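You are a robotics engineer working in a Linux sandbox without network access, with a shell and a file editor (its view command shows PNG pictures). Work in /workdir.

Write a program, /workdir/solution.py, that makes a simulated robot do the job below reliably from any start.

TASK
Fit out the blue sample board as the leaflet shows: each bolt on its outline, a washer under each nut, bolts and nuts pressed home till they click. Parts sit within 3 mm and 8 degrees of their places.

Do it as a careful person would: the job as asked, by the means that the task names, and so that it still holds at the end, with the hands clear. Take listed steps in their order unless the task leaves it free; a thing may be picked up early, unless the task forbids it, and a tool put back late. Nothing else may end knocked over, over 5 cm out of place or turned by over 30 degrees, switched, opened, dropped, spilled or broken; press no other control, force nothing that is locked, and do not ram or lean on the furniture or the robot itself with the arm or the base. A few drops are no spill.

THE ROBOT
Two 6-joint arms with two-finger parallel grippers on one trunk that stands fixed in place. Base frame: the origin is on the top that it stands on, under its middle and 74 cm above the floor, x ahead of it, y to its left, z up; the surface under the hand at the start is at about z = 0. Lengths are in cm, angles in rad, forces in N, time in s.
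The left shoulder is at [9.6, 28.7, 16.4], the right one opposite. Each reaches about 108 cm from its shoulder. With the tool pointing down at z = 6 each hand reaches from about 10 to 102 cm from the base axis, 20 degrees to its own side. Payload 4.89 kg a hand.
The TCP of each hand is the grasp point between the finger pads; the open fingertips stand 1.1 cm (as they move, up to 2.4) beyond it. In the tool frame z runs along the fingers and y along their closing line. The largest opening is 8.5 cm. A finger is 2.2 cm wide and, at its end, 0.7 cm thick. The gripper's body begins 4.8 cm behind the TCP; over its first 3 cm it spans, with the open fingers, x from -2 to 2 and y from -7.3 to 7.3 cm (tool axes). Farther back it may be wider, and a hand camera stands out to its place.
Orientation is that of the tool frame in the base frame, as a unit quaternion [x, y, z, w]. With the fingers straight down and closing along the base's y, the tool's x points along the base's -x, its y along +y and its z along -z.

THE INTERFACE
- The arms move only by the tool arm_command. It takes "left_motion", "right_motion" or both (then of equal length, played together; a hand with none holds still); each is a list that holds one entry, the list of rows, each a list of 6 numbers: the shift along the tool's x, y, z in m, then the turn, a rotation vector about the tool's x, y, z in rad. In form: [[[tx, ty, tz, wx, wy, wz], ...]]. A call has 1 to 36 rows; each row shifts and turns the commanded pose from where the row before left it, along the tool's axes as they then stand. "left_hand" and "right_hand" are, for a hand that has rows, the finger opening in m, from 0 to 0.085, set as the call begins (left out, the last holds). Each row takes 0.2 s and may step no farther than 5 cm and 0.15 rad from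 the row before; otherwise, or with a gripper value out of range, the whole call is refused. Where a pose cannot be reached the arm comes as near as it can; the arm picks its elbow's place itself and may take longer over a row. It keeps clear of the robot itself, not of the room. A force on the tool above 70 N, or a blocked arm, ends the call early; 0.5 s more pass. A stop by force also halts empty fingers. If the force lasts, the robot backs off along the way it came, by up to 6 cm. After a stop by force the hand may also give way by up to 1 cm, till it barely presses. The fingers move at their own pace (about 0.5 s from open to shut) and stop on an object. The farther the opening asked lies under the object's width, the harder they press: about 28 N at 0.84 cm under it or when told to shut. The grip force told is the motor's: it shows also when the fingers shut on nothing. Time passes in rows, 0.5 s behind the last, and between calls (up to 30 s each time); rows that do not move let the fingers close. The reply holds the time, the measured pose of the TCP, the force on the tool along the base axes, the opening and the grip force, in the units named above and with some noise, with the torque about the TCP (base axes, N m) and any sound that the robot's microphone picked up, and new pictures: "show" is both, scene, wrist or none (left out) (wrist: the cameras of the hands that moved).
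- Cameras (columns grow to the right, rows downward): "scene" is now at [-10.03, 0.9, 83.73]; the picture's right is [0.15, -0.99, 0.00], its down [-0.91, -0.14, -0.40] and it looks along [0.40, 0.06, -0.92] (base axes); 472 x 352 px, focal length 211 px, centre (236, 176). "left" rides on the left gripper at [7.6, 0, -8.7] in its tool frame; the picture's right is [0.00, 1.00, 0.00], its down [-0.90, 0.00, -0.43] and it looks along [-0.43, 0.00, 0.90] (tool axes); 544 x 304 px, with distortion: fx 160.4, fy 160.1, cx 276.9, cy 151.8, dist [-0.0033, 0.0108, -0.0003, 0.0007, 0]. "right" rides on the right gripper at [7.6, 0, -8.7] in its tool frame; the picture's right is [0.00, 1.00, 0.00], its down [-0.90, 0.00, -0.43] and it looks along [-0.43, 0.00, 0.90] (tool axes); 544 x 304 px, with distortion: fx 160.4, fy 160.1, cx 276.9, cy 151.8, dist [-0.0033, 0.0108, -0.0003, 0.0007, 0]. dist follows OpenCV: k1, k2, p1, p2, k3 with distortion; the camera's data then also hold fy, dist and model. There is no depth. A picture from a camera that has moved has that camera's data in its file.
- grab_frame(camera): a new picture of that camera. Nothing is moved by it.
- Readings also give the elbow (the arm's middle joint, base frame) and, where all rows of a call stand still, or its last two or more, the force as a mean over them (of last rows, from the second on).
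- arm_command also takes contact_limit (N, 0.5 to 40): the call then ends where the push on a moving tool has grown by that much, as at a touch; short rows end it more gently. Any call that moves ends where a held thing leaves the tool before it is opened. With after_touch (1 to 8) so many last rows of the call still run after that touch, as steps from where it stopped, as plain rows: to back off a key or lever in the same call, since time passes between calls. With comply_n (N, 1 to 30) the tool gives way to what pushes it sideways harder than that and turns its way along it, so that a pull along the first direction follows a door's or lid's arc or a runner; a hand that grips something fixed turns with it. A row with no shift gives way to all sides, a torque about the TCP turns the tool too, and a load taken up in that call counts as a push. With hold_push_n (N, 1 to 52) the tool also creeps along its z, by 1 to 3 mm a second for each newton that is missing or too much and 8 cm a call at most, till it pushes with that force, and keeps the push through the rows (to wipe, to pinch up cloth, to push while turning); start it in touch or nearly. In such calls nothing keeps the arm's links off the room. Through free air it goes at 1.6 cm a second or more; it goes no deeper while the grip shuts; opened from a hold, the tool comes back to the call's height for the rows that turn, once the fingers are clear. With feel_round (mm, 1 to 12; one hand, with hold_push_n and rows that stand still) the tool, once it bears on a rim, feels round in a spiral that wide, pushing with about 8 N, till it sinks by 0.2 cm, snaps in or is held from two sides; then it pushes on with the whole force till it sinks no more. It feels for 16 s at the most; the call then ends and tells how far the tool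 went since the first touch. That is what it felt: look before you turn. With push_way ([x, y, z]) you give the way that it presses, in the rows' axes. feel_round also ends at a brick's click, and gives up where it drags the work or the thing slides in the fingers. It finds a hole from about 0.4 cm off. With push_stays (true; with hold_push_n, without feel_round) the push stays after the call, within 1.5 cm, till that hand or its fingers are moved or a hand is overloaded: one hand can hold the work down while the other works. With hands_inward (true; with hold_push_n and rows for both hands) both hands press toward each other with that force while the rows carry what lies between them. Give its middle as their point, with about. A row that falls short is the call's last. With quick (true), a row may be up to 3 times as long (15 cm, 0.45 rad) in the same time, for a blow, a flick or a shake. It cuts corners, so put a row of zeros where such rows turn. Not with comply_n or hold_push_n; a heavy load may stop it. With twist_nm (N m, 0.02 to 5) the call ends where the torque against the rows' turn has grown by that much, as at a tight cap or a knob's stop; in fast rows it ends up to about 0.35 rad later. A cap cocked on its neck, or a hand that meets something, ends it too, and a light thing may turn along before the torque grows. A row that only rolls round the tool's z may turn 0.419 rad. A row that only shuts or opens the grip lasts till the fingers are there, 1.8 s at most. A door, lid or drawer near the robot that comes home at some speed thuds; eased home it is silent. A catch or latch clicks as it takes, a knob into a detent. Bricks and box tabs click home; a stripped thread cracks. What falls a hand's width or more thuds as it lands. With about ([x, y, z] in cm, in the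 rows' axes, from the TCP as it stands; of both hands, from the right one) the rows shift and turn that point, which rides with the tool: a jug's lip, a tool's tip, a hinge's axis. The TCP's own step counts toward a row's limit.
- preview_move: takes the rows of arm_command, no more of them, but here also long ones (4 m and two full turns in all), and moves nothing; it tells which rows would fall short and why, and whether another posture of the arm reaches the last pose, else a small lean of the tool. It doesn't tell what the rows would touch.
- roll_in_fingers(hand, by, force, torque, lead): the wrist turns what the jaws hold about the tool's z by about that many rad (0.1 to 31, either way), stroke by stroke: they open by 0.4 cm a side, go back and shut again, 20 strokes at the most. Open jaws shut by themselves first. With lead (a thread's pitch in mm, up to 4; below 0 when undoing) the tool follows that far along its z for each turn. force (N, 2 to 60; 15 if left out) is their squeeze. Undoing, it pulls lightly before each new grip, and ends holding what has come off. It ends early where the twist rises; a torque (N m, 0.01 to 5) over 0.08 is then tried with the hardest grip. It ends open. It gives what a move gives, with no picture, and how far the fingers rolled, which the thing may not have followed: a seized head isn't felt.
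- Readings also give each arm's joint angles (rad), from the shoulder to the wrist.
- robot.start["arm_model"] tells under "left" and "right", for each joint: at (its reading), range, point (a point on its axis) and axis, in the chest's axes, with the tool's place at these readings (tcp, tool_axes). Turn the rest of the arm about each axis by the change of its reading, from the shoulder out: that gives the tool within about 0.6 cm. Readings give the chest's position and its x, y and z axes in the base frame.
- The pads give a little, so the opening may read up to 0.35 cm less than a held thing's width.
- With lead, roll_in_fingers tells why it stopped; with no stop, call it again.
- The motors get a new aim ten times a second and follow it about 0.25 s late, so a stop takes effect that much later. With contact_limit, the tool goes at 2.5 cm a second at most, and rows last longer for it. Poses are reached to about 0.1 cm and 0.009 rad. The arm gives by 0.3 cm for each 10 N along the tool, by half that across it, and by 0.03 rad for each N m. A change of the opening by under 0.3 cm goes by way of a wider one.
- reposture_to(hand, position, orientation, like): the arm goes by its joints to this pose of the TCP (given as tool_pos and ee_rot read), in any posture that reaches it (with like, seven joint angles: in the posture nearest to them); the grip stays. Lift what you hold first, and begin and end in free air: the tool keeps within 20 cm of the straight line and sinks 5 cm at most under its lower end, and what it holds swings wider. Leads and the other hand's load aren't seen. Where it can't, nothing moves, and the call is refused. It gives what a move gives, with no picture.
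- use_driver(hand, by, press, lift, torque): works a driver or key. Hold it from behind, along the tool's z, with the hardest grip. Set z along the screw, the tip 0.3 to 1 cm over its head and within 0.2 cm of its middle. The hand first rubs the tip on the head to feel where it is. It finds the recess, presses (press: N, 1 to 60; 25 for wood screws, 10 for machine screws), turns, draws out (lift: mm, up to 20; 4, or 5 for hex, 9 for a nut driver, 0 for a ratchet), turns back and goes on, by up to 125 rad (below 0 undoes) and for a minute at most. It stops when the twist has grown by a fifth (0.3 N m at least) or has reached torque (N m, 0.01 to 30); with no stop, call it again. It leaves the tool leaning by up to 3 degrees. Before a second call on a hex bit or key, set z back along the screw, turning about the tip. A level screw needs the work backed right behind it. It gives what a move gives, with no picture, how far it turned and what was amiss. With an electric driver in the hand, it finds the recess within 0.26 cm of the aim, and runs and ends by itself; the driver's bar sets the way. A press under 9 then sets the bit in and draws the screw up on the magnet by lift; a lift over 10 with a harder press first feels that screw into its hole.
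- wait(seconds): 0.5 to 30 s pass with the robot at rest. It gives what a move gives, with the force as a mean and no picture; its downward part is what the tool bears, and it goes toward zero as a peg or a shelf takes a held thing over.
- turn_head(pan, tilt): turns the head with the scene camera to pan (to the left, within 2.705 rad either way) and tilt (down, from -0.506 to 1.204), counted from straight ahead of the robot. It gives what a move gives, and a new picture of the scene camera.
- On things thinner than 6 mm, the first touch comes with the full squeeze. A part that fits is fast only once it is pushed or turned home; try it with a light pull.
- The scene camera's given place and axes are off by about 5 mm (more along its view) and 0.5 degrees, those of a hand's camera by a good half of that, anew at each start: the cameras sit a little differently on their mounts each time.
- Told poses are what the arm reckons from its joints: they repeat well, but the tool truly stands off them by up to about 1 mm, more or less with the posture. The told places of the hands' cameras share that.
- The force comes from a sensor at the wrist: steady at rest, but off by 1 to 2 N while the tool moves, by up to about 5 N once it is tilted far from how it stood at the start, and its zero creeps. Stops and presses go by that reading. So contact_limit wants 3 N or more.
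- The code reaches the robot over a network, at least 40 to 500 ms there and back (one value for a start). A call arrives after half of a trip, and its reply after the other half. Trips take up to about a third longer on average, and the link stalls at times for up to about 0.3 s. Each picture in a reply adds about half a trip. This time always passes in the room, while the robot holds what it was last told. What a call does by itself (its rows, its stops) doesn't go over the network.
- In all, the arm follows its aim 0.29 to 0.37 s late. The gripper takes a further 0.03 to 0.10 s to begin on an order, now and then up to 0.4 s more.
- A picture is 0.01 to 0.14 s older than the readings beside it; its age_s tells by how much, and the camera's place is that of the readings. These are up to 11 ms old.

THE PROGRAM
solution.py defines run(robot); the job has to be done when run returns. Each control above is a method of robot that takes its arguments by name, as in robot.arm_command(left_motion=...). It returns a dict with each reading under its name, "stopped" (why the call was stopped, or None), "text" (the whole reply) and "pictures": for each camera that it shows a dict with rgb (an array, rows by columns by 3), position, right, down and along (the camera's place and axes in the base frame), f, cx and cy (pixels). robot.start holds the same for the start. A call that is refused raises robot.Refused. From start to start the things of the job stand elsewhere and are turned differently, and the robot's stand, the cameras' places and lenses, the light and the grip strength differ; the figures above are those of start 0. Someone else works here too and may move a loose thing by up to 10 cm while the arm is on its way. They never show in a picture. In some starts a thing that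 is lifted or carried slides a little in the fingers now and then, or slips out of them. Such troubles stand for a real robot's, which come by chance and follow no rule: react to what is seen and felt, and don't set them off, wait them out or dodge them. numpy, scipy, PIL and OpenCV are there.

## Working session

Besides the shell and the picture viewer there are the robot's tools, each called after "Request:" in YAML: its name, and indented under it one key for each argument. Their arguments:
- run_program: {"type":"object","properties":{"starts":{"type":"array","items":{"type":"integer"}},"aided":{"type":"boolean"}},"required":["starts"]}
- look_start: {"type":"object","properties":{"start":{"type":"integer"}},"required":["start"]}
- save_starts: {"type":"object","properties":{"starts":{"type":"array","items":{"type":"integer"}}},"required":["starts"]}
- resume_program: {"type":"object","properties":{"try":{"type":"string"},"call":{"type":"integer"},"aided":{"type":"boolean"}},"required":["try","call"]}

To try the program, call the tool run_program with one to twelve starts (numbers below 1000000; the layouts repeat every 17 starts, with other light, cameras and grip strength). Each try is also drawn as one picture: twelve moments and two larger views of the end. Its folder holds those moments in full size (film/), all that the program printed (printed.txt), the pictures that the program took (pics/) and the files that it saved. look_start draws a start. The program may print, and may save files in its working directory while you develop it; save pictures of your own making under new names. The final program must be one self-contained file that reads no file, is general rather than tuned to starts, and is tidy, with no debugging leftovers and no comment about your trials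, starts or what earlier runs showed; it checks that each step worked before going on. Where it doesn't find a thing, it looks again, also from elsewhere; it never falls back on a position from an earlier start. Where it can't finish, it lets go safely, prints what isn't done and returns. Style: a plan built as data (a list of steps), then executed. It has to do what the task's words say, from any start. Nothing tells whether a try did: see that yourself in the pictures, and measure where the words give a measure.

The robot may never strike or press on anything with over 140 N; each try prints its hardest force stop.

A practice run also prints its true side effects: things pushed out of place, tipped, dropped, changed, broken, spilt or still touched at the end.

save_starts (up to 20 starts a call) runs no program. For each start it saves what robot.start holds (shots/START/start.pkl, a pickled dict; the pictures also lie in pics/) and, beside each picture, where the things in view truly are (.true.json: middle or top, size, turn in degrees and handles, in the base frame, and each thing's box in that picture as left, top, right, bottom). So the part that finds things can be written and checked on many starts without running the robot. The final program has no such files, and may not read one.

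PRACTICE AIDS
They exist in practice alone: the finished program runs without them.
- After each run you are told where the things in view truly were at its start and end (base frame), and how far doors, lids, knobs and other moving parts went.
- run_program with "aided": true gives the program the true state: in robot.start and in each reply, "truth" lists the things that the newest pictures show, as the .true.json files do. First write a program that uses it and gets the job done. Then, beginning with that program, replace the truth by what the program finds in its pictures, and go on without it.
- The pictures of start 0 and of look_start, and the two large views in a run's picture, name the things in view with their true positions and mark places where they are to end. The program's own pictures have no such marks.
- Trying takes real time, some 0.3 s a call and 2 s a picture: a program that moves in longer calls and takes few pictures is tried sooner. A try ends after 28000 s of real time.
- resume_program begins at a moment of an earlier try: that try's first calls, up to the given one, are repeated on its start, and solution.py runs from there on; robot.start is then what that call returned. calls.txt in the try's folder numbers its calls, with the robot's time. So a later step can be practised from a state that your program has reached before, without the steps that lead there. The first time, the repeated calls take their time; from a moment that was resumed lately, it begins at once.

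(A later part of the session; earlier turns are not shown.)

```bash
cd /workdir && ls runs/003_start0 runs/003_start0/pics | head -80 | tr '\n' ' '; cut -c1-330 runs/003_start0/printed.txt | head -45; cat > dev/mont.py <<'EOF'
import sys,pickle,cv2,numpy as np
def mont(run,tags,out,scale=2,cols=2,rot=True):
    L=pickle.load(open(f'{run}/log.pkl','rb')); ims=[]
    for tag,d in L:
        if tag in tags:
            for c,p in d['pictures'].items():
                if c=='scene': continue
                im=p['rgb'][...,::-1]
                if rot: im=im[::-1,::-1]
                im=cv2.resize(im,None,fx=scale,fy=scale,interpolation=cv2.INTER_CUBIC)
                cv2.putText(im,tag,(5,20),0,0.7,(0,0,255),2); ims.append(im)
    while len(ims)%cols: ims.append(ims[0]*0)
    cv2.imwrite(out,np.vstack([np.hstack(ims[i:i+cols]) for i in range(0,len(ims),cols)]))
if __name__=='__main__':
    mont(sys.argv[1],sys.argv[3].split(','),sys.argv[2],float(sys.argv[4]) if len(sys.argv)>4 else 1.7,int(sys.argv[5]) if len(sys.argv)>5 else 2)
EOF
python3 dev/mont.py runs/003_start0 v/a.png leaf1,leaf2,leaf3,leaf4,leaf5,leaf6; python3 dev/mont.py runs/003_start0 v/b.png board,boardR,boardL,boardside,boardside2,bback;  python3 dev/mont.py runs/003_start0 v/c.png washers,washers2,nuts,bolts,rest,rest2
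```

```text
runs/003_start0: calls.txt film film.png log.pkl pics printed.txt solution.py  runs/003_start0/pics: 000_left.json 000_left.png 000_right.json 000_right.png 000_scene.json 000_scene.png 002_right.json 002_right.png 002_scene.json 002_scene.png 003_right.json 003_right.png 004_right.json 004_right.png 005_right.json 005_right.png 006_right.json 006_right.png 008_right.json 008_right.png 009_right.json 009_right.png 010_right.json 010_right.png 012_right.json 012_right.png 013_right.json 013_right.png 014_right.json 014_right.png 016_right.json 016_right.png 017_right.json 017_right.png 019_right.json 019_right.png 020_right.json 020_right.png 020_scene.json 020_scene.png 022_left.json 022_left.png 023_left.json 023_left.png 025_left.json 025_left.png 029_left.json 029_left.png 033_left.json 033_left.png 033_scene.json 033_scene.png  right t 1.5 aim [ 40. -16.  33.] err [-0.06  0.01 -0.01] [ 0.002 -0.006  0.002] F [0.0, 0.1, 0.1] T [0.0, 0.02, -0.01] open 8.52 0.0 stop None ["right joints allow a turn about the tool's z of: [2.618, -3.316]"]
leaf right t 3.6 aim [42.  8. 26.] err [-0.03  0.09  0.01] [-0.0013  0.0033 -0.0025] F [-2.1, 0.3, 0.9] T [-0.02, -0.19, -0.02] open 8.52 0.0 stop None ["right joints allow a turn about the tool's z of: [2.094, -3.84]"]
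dict_keys(['stopped', 'text', 'time', 'left_tool_pos', 'left_ee_rot', 'left_force', 'left_wrist_torque', 'left_opening', 'left_grasp_force', 'left_joint angles', 'left_elbow', 'right_tool_pos', 'right_ee_rot', 'right_force', 'right_wrist_torque', 'right_opening', 'right_grasp_force', 'right_joint angles', 'right_elbow', "right j
time: 3.6
left_tool_pos: [57.3, 41.81, 29.15]
left_ee_rot: [0.001, 1.0, 0.0, 0.0]
left_force: [0.1, 0.0, -0.1]
left_wrist_torque: [0.02, 0.0, 0.01]
left_opening: 8.52
left_grasp_force: 0.1
left_joint angles: [-0.26, 0.016, 0.0, 1.696, 1.712, 1.571, -0.262]
left_elbow: [6.81, 41.5, 58.9]
right_tool_pos: [41.97, 8.09, 26.01]
right_ee_rot: [0.001, 0.956, -0.001, 0.294]
right_force: [-2.1, 0.3, 0.9]
right_wrist_torque: [-0.02, -0.19, -0.02]
right_opening: 8.52
right_grasp_force: 0.0
right_joint angles: [0.904, 0.194, 0.0, 1.796, 2.386, 2.032, 0.813]
right_elbow: [10.49, -35.1, 58.11]
right joints allow a turn about the tool's z of: [2.094, -3.84]
chest position: [0.01, 0.02, 16.39]
chest axes: [[1.0, 0.0001, 0.0], [-0.0001, 1.0, 0.0], [0.0, 0.0, 1.0]]
head pan, tilt: [0.15, 1.157]
[{'name': 'blue sample board', 'centre': [28.5, 8.0, 2.7], 'size': [33.0, 20.0, 5.3], 'yaw': -90.0, 'tilt': 0, 'foot_top_z': [0.0, 5.4]}, {'name': 'size twenty washer', 'centre': [35.0, -14.2, 2.8], 'size': [3.7, 3.7, 0.3], 'yaw': -90.0, 'tilt': 0, 'foot_top_z': [2.6, 2.9]}, {'name': 'size twenty-four washer', 'centre': [35.0, -
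leaf1 right t 5.2 aim [44. 20. 21.] err [-0.07  0.08 -0.06] [-0.0013  0.0014 -0.0025] F [-1.5, 0.3, 1.4] T [-0.01, -0.06, 0.0] open 8.52 0.1 stop None ["right joints allow a turn about the tool's z of: [2.094, -3.84]"]
leaf2 right t 6.8 aim [46.  8. 22.] err [-0.04 -0.01 -0.02] [0.0038 0.0014 0.0012] F [-1.7, 0.6, 1.3] T [-0.04, -0.08, -0.05] open 8.52 0.0 stop None ["right joints allow a turn about the tool's z of: [2.269, -3.665]"]
leaf3 right t 8.2 aim [46. -4. 22.] err [-0.03  0.01  0.02] [ 0.0038 -0.0011  0.0012] F [-1.5, 0.5, 1.0] T [-0.03, -0.08, -0.05] open 8.52 0.1 stop None ["right joints allow a turn about the tool's z of: [2.443, -3.491]"]
leaf6 right t 9.7 aim [44. -4. 10.] err [-0.05  0.03 -0.03] [ 0.0025 -0.0011 -0.0013] F [-2.0, 0.8, 1.0] T [-0.09, -0.15, -0.05] open 8.52 0.1 stop None ["right joints allow a turn about the tool's z of: [2.443, -3.665]"]
leaf5 right t 11.1 aim [44.  8. 10.] err [-0.07  0.11  0.07] [-0.0013  0.0014 -0.0025] F [-1.4, -0.2, 1.3] T [0.06, -0.06, 0.04] open 8.52 0.1 stop None ["right joints allow a turn about the tool's z of: [2.269, -3.84]"]
leaf4 right t 12.7 aim [44. 21. 10.] err [-0.08  0.1  -0.03] [-0.0013  0.0014 -0.0025] F [-1.9, 0.1, 0.7] T [0.01, -0.17, 0.0] open 8.52 0.0 stop None ["right joints allow a turn about the tool's z of: [2.094, -3.84]"]
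board right t 14.8 aim [28.  8. 14.] err [-0.05 -0.01  0.01] [ 0.0043 -0.0049  0.0014] F [0.7, -0.2, -0.6] T [0.02, 0.13, -0.02] open 8.52 0.1 stop None ["right joints allow a turn about the tool's z of: [2.269, -3.84]"]
boardR right t 16.2 aim [31.  0.  8.] err [0.   0.02 0.04] [0.008 0.002 0.004] F [-0.5, 0.3, 0.3] T [-0.05, -0.06, -0.01] open 8.52 0.1 stop None ["right joints allow a turn about the tool's z of: [2.269, -3.665]"]
boardL right t 17.8 aim [31. 15.  8.] err [-0.04  0.07  0.02] [ 0.    -0.002  0.004] F [0.1, -0.4, -0.3] T [0.07, 0.0, 0.0] open 8.52 0.0 stop None ["right joints allow a turn about the tool's z of: [2.094, -4.014]"]
boardside right t 21.1 aim [28.  5.  8.] err [-0.06  0.04 -0.02] [-0.     -0.0028  0.0008] F [-0.4, -0.2, 0.0] T [0.03, -0.05, 0.0] open 8.52 0.1 stop None ["right joints allow a turn about the tool's z of: [3.665, -2.269]"]
boardside2 right t 22.9 aim [28. -8.  7.] err [-0.02  0.03 -0.04] [ 0.0032 -0.0027 -0.    ] F [-0.2, 0.5, 0.1] T [-0.07, 0.05, -0.04] open 8.52 0.1 stop None ["right joints allow a turn about the tool's z of: [4.189, -1.745]"]
washers right t 26.3 aim [ 35. -24.  10.] err [-0.02  0.05 -0.02] [ 0.006 -0.004  0.002] F [-0.3, 0.5, -0.2] T [-0.07, -0.03, -0.01] open 8.52 0.1 stop None ["right joints allow a turn about the tool's z of: [2.793, -3.142]"]
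washers2 right t 27.9 aim [ 33.  -24.    6.5] err [ 0.57 -0.03  0.99] [0.0007 0.1707 0.0044] F [-0.9, 0.8, 0.9] T [-0.09, -0.07, -0.04] open 8.52 0.1 stop None ["right hand out of reach, approached as far as the arm can: row 4 (row 4: the arm would meet the robot's body; short by 0.4 cm and 0.052 rad)", "right joints allow a tur
nuts right t 30.2 aim [ 30. -30.  22.] err [0.02 0.1  0.05] [-0.0028 -0.0005 -0.0035] F [1.0, -0.4, -1.1] T [0.04, 0.18, -0.05] open 8.52 0.0 stop None ["right joints allow a turn about the tool's z of: [2.967, -2.967]"]
 left t 32.4 aim [35. 42. 30.] err [-0.06 -0.07 -0.04] [ 0.    -0.002 -0.002] F [0.2, 0.2, 0.0] T [-0.01, 0.02, 0.0] open 8.52 0.0 stop None ["left joints allow a turn about the tool's z of: [2.443, -3.491]"]
bolts left t 33.9 aim [30. 39. 20.] err [-0.05  0.02  0.03] [0.0043 0.0015 0.0011] F [1.9, -1.2, 0.9] T [0.17, 0.18, -0.06] open 8.52 0.0 stop None ["left joints allow a turn about the tool's z of: [2.618, -3.316]"]
rest left t 35.4 aim [31. 39.  9.] err [-0.01  0.03  0.05] [-0.004  0.002  0.002] F [0.1, 0.2, -0.2] T [-0.03, 0.0, 0.02] open 8.52 0.0 stop None ["left joints allow a turn about the tool's z of: [2.618, -3.491]"]
rest2 left t 38.8 aim [31. 44.  7.] err [-0.07  0.01 -0.04] [-0.0047 -0.001   0.0009] F [1.0, 0.0, -1.1] T [-0.12, 0.13, -0.08] open 8.52 0.1 stop None ["left joints allow a turn about the tool's z of: [0.349, -5.585]"]
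 left t 40.0 aim [31. 44. 12.] err [-0.04 -0.02  0.02] [-0.0016  0.      0.005 ] F [0.5, 0.2, -1.5] T [-0.17, 0.1, -0.06] open 8.52 0.0 stop None ["left joints allow a turn about the tool's z of: [0.349, -5.585]"]
 left t 41.1 aim [30. 22. 12.] err [ 0.69 15.41  0.04] [0.0737 0.0009 0.0019] F [1.1, 0.9, -0.7] T [-0.21, 0.16, -0.09] open 8.52 0.0 stop None ["left hand out of reach, approached as far as the arm can: row 2 (row 2: the arm would meet the robot's body; short by 0.8 cm and 0.0 rad)", "left joints allow a turn about the tool's z
```

View /workdir/v/a.png

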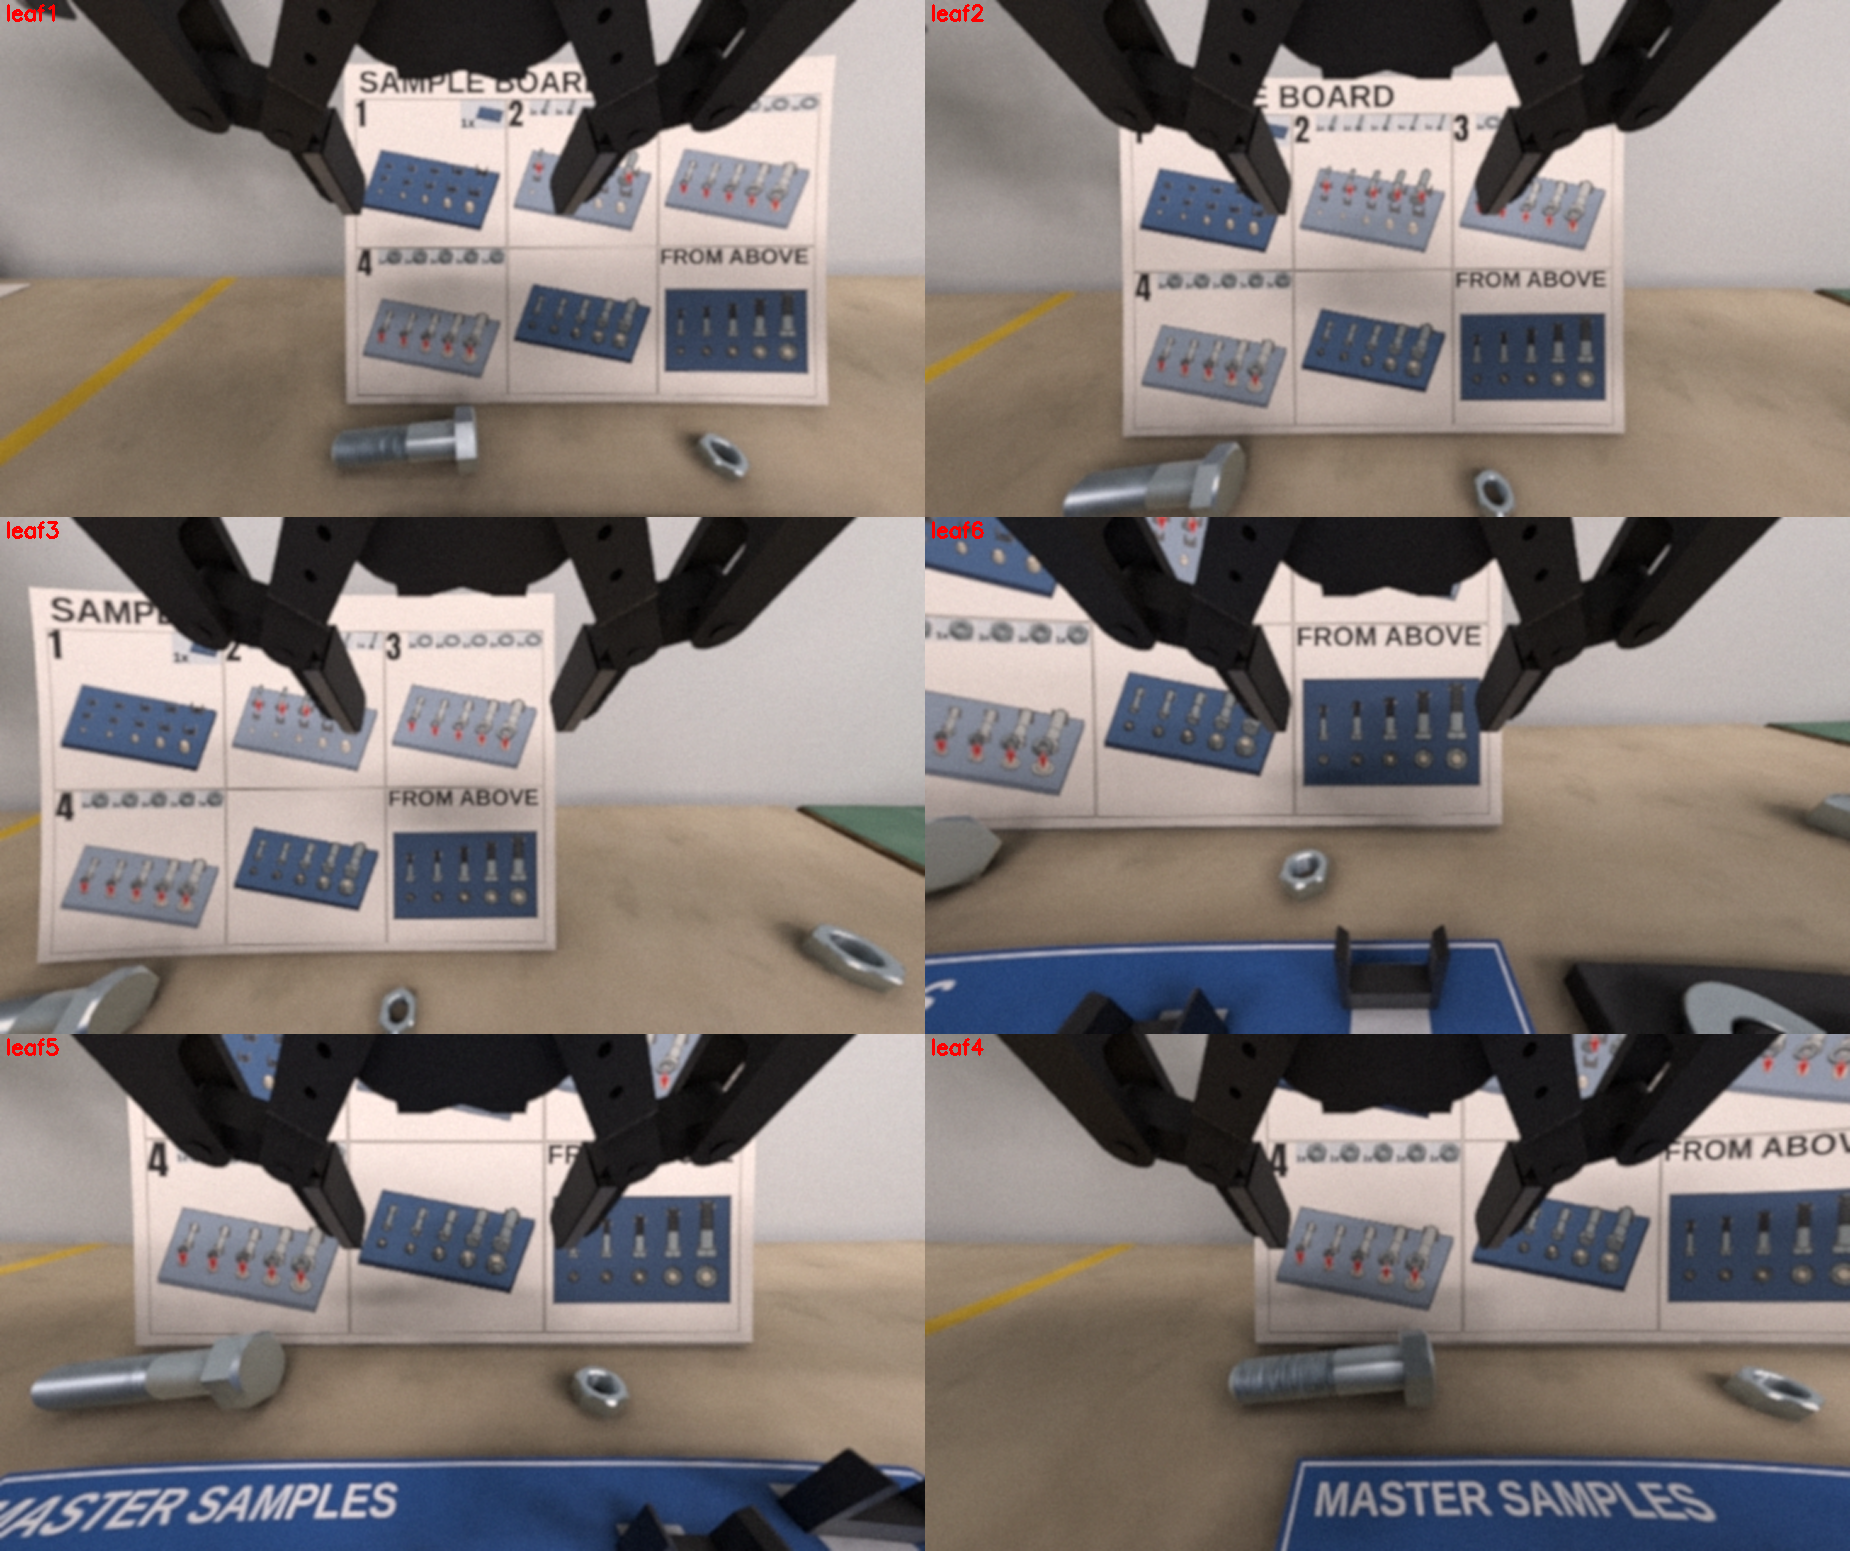

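View /workdir/v/b.png

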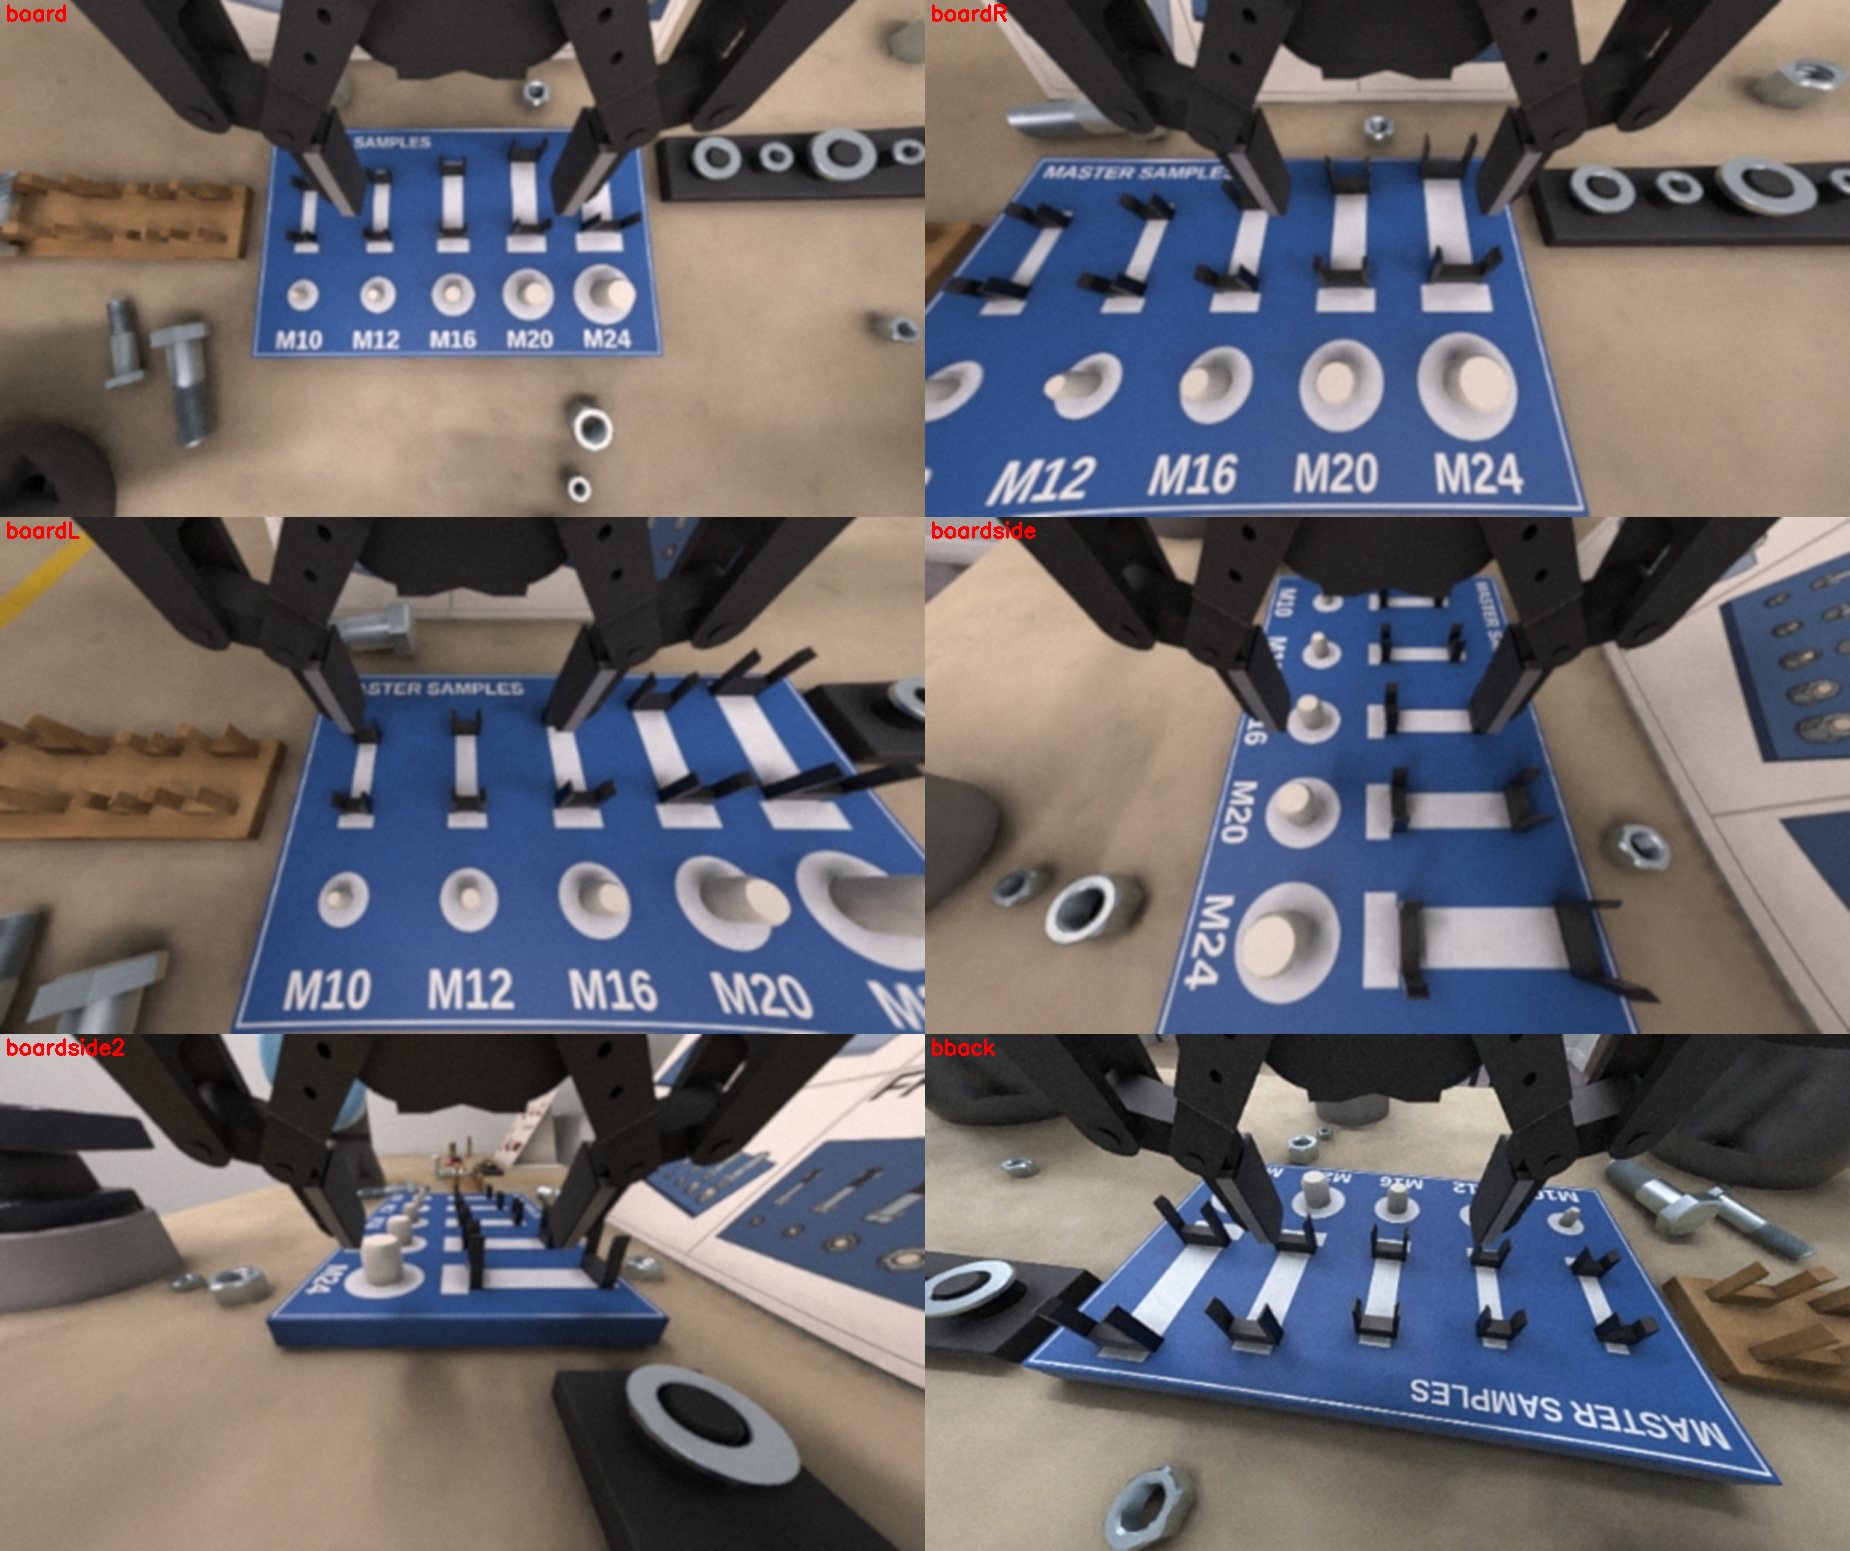

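View /workdir/v/c.png

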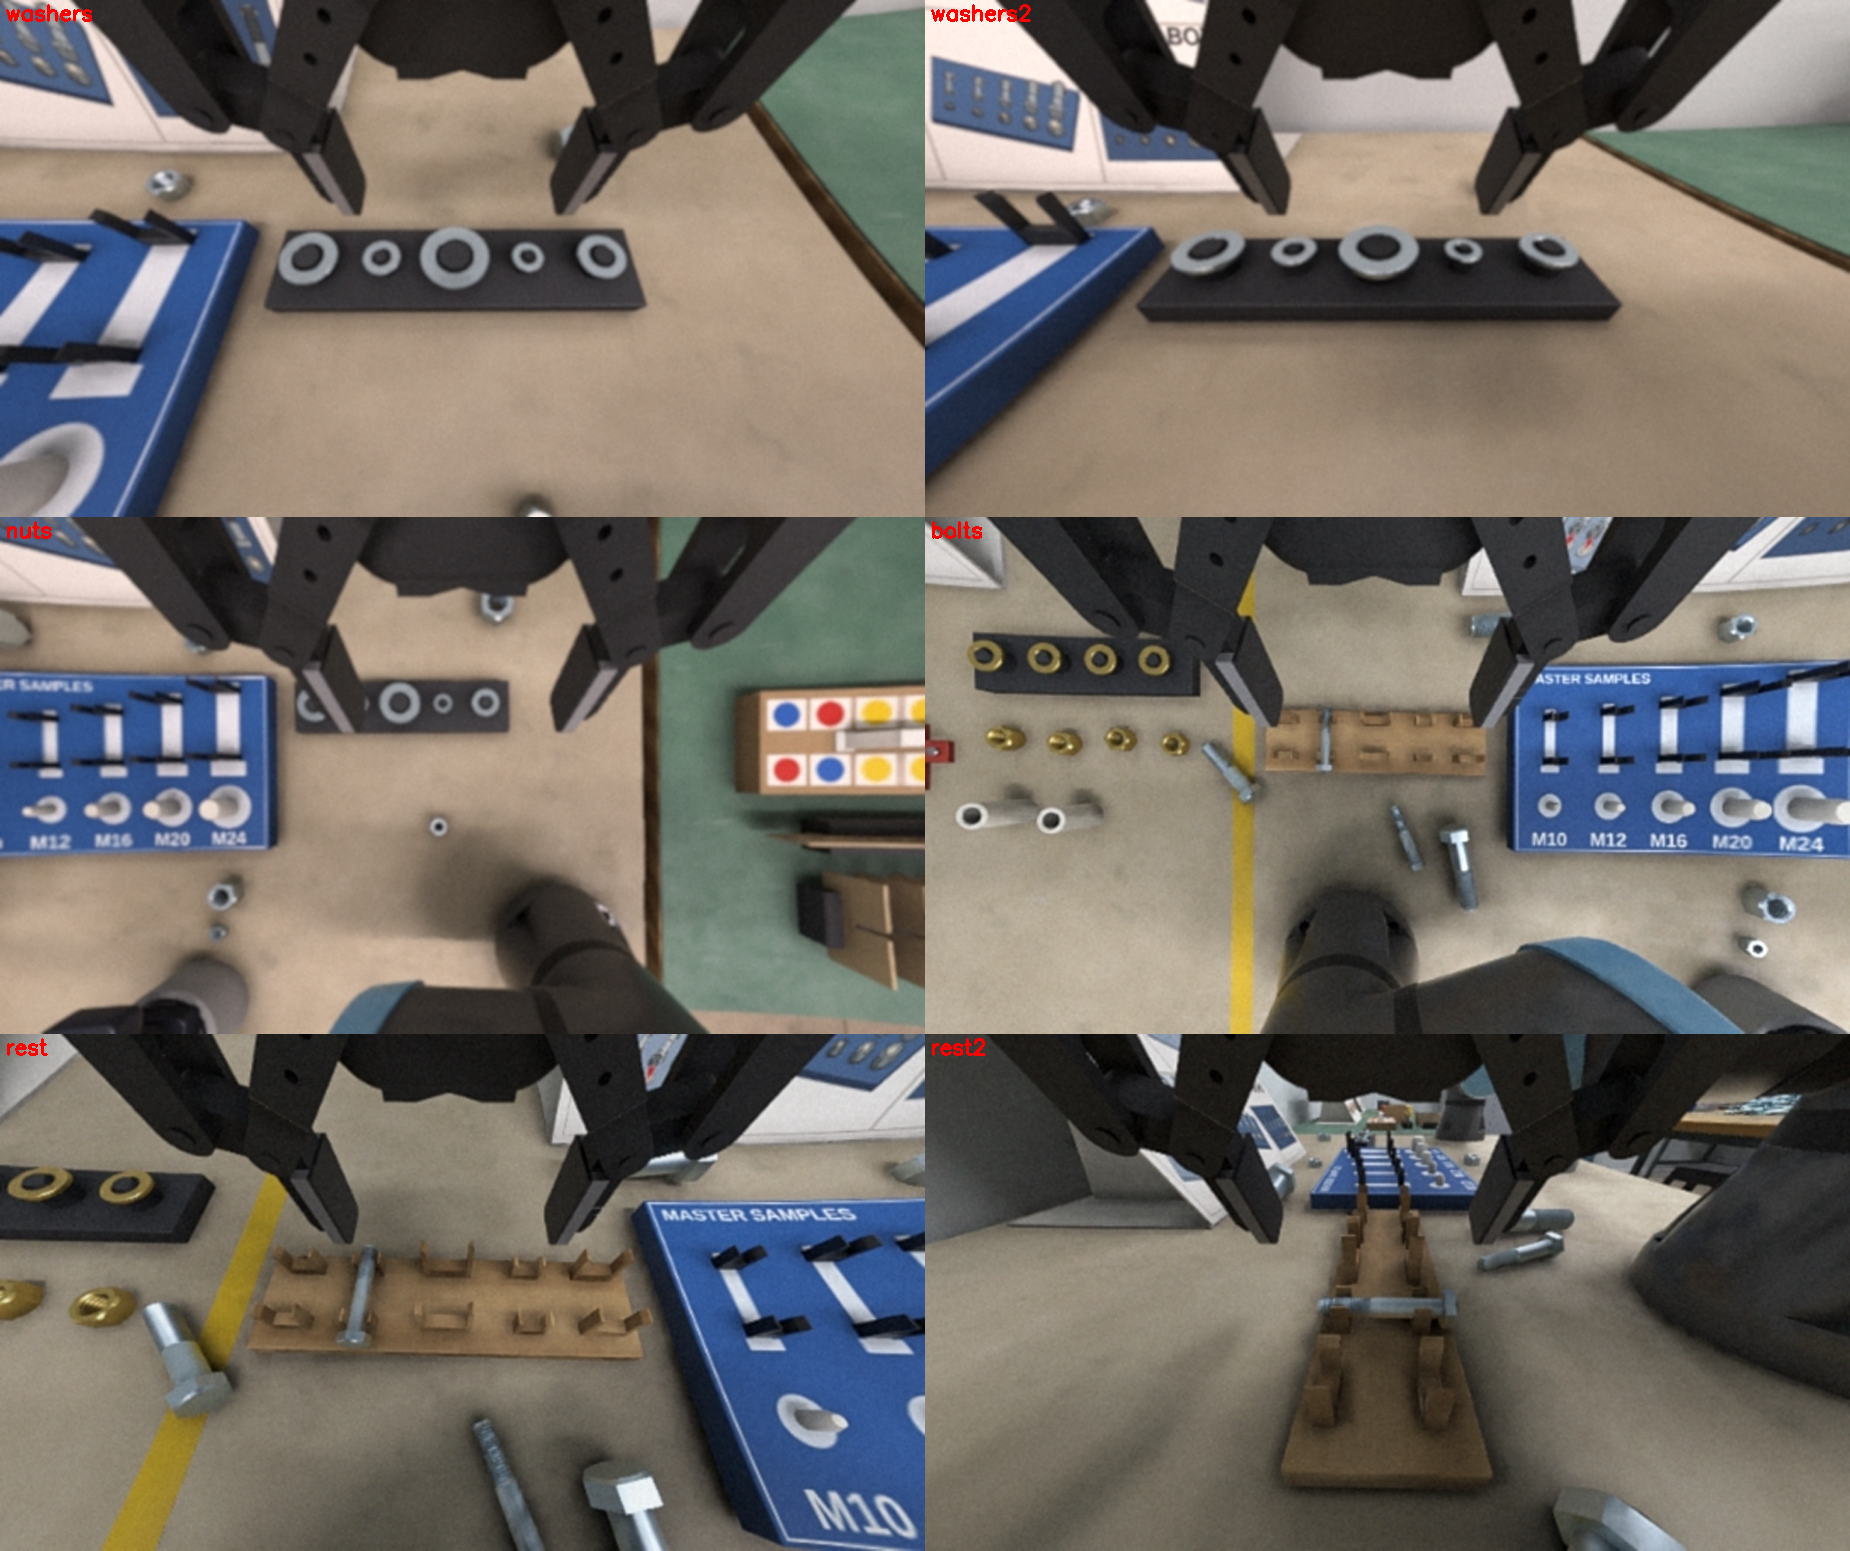

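```bash
cd /workdir && cat > dev/cam.py <<'EOF'
import numpy as np, cv2, pickle
from scipy.spatial.transform import Rotation as Rot
class Cam:
    def __init__(s,p,corr=np.zeros(6)):
        s.rgb=p['rgb']; R=np.array([p['right'],p['down'],p['along']]).T
        u,_,vt=np.linalg.svd(R); R=u@vt
        s.o=np.array(p['position'])+R@corr[:3]; s.R=R@Rot.from_rotvec(corr[3:]).as_matrix()
        s.f=np.array([p['f'],p.get('fy',p['f'])]); s.c=np.array([p['cx'],p['cy']]); s.k=p.get('dist',np.zeros(5))
    def proj(s,P):
        q=(np.asarray(P)-s.o)@s.R; z=np.maximum(q[...,2],1e-3); x=q[...,0]/z; y=q[...,1]/z
        k1,k2,p1,p2,k3=s.k; r=np.minimum(x*x+y*y,9); g=1+r*(k1+r*(k2+r*k3))
        return np.stack([x*g+2*p1*x*y+p2*(r+2*x*x),y*g+p1*(r+2*y*y)+2*p2*x*y],-1)*s.f+s.c
    def sample(s,P,img=None,interp=cv2.INTER_CUBIC):
        uv=s.proj(P).astype(np.float32)
        return cv2.remap(s.rgb if img is None else img,uv[...,0],uv[...,1],interp)
EOF
cat > dev/t1.py <<'EOF'
from cam import *
from scipy.optimize import least_squares
L=dict(pickle.load(open('../runs/003_start0/log.pkl','rb')))
for t,d in L.items():
    for h in ('left','right'):
        if h in d['pictures']:
            p=d['pictures'][h]; Rm=Rot.from_quat(d[h+'_ee_rot']).as_matrix(); c=Cam(p)
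            print(t,h,np.round(Rm.T@(p['position']-d[h+'_tool_pos']),3), np.round(Rot.from_matrix(Rm.T@c.R).as_rotvec(),4), np.round(c.R.T@(d[h+'_tool_pos']-c.o),3),p['age_s'])
EOF
cd dev; python3 t1.py; cat ../runs/003_start0/calls.txt | head -5 | cut -c1-300
```

```text
leaf right [ 7.655 -0.032 -8.645] [-0.3497 -0.3513  1.5425] [ 0.043  3.167 11.104] 0.031
leaf1 right [ 7.616 -0.052 -8.657] [-0.3477 -0.3504  1.5424] [ 0.069  3.147 11.092] 0.026
leaf2 right [ 7.644e+00 -6.000e-03 -8.652e+00] [-0.3494 -0.3506  1.5426] [ 0.016  3.161 11.104] 0.037
leaf3 right [ 7.625 -0.046 -8.649] [-0.3488 -0.3495  1.5427] [ 0.051  3.158 11.089] 0.039
leaf6 right [ 7.636 -0.028 -8.668] [-0.3481 -0.3499  1.5412] [ 0.032  3.16  11.111] 0.03
leaf5 right [ 7.675 -0.012 -8.624] [-0.3484 -0.3516  1.5426] [ 0.034  3.201 11.092] 0.042
leaf4 right [ 7.633 -0.042 -8.668] [-0.3484 -0.3505  1.5425] [ 0.056  3.152 11.111] 0.043
board right [ 7.614  0.011 -8.681] [-0.349  -0.3492  1.5438] [-3.0000e-03  3.1350e+00  1.1113e+01] 0.044
boardR right [ 7.638 -0.01  -8.645] [-0.3481 -0.3523  1.5431] [ 0.041  3.156 11.096] 0.045
boardL right [ 7.623 -0.059 -8.665] [-0.3487 -0.3497  1.5434] [ 0.072  3.148 11.103] 0.047
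boardside right [ 7.66e+00 -4.00e-03 -8.66e+00] [-0.3473 -0.3488  1.5436] [ 0.02  3.2  11.11] 0.046
boardside2 right [ 7.671e+00 -7.000e-03 -8.660e+00] [-0.348  -0.3491  1.5423] [ 0.012  3.202 11.117] 0.037
washers right [ 7.635 -0.033 -8.681] [-0.3474 -0.3505  1.5425] [ 0.053  3.155 11.122] 0.046
washers2 right [ 7.644 -0.009 -8.624] [-0.3485 -0.3517  1.5437] [ 0.038  3.172 11.079] 0.047
nuts right [ 7.633 -0.022 -8.644] [-0.3497 -0.3497  1.5443] [ 0.034  3.16  11.09 ] 0.031
bolts left [ 7.743 -0.038 -8.685] [-0.3503 -0.3498  1.5444] [ 0.046  3.236 11.176] 0.056
rest left [ 7.708 -0.049 -8.714] [-0.3496 -0.3496  1.5433] [ 0.055  3.197 11.186] 0.034
rest2 left [ 7.552 -0.087 -8.685] [-0.3478 -0.3496  1.543 ] [ 0.102  3.082 11.089] 0.056
bside left [ 7.592 -0.061 -8.648] [-0.3483 -0.3502  1.5437] [ 0.08   3.127 11.075] 0.042
bback left [ 7.536  0.062 -8.72 ] [-0.349  -0.3482  1.5451] [-0.054  3.056 11.112] 0.032
1 1.5 s arm_command
2 3.6 s arm_command
3 5.2 s arm_command
4 6.8 s arm_command
5 8.2 s arm_command
```

View /workdir/runs/003_start0/film.png

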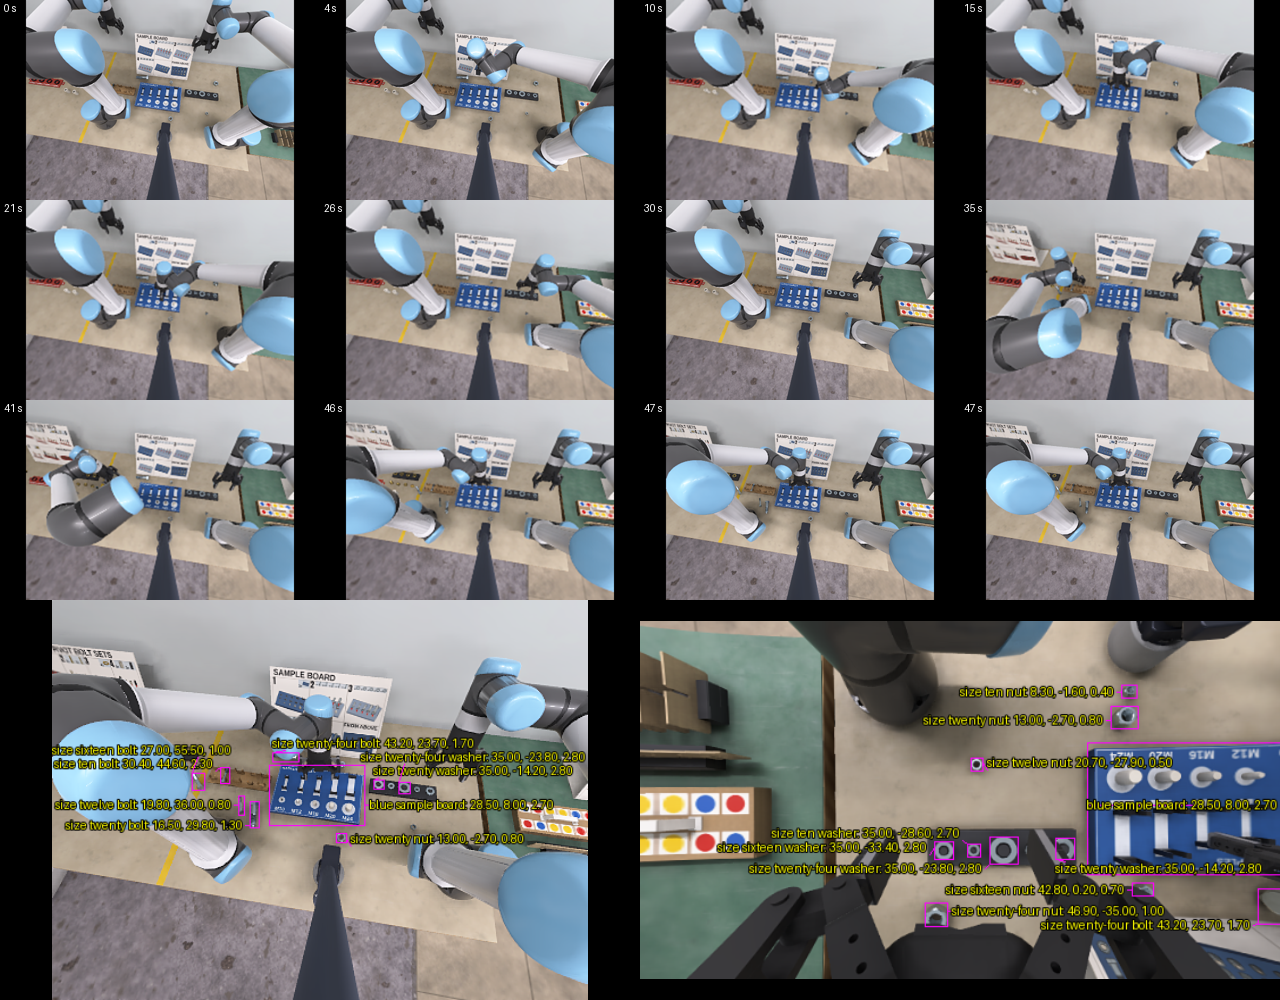

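```bash
cd /workdir/dev && cat > t2.py <<'EOF'
from cam import *
from scipy.optimize import least_squares
L=dict(pickle.load(open('../runs/003_start0/log.pkl','rb')))
# board frame: u = -y(base), v = +x(base)
def W(u,v,z): return np.stack([28.5+v,8.0-u,z+0*u],-1)
S=20
u,v=np.meshgrid(np.arange(-18,18,1/S),np.arange(11.5,-11.5,-1/S))
cams=[Cam(L[t]['pictures'][h]) for t,h in [('board','right'),('boardR','right'),('boardL','right'),('boardside','right'),('bback','left'),('bolts','left')]]
for z in np.arange(1.0,2.1,0.1):
    ims=[c.sample(W(u,v,z)).astype(float)[...,0] for c in cams]
    m=(abs(u-8)<6)&(v<-7.5)&(v>-10)
    print(round(z,2),[round(np.corrcoef(ims[0][m],ims[k][m])[0,1],3) for k in (1,3)])
ims=[c.sample(W(u,v,1.5))[...,::-1] for c in cams[:4]]
cv2.imwrite('../v/a.png',np.vstack([np.hstack(ims[:2]),np.hstack(ims[2:4])]))
EOF
python3 t2.py
```

```text
1.0 [np.float64(0.632), np.float64(0.395)]
1.1 [np.float64(0.678), np.float64(0.42)]
1.2 [np.float64(0.728), np.float64(0.443)]
1.3 [np.float64(0.778), np.float64(0.462)]
1.4 [np.float64(0.825), np.float64(0.474)]
1.5 [np.float64(0.864), np.float64(0.475)]
1.6 [np.float64(0.889), np.float64(0.467)]
1.7 [np.float64(0.892), np.float64(0.453)]
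1.8 [np.float64(0.859), np.float64(0.44)]
1.9 [np.float64(0.814), np.float64(0.431)]
2.0 [np.float64(0.751), np.float64(0.43)]
```

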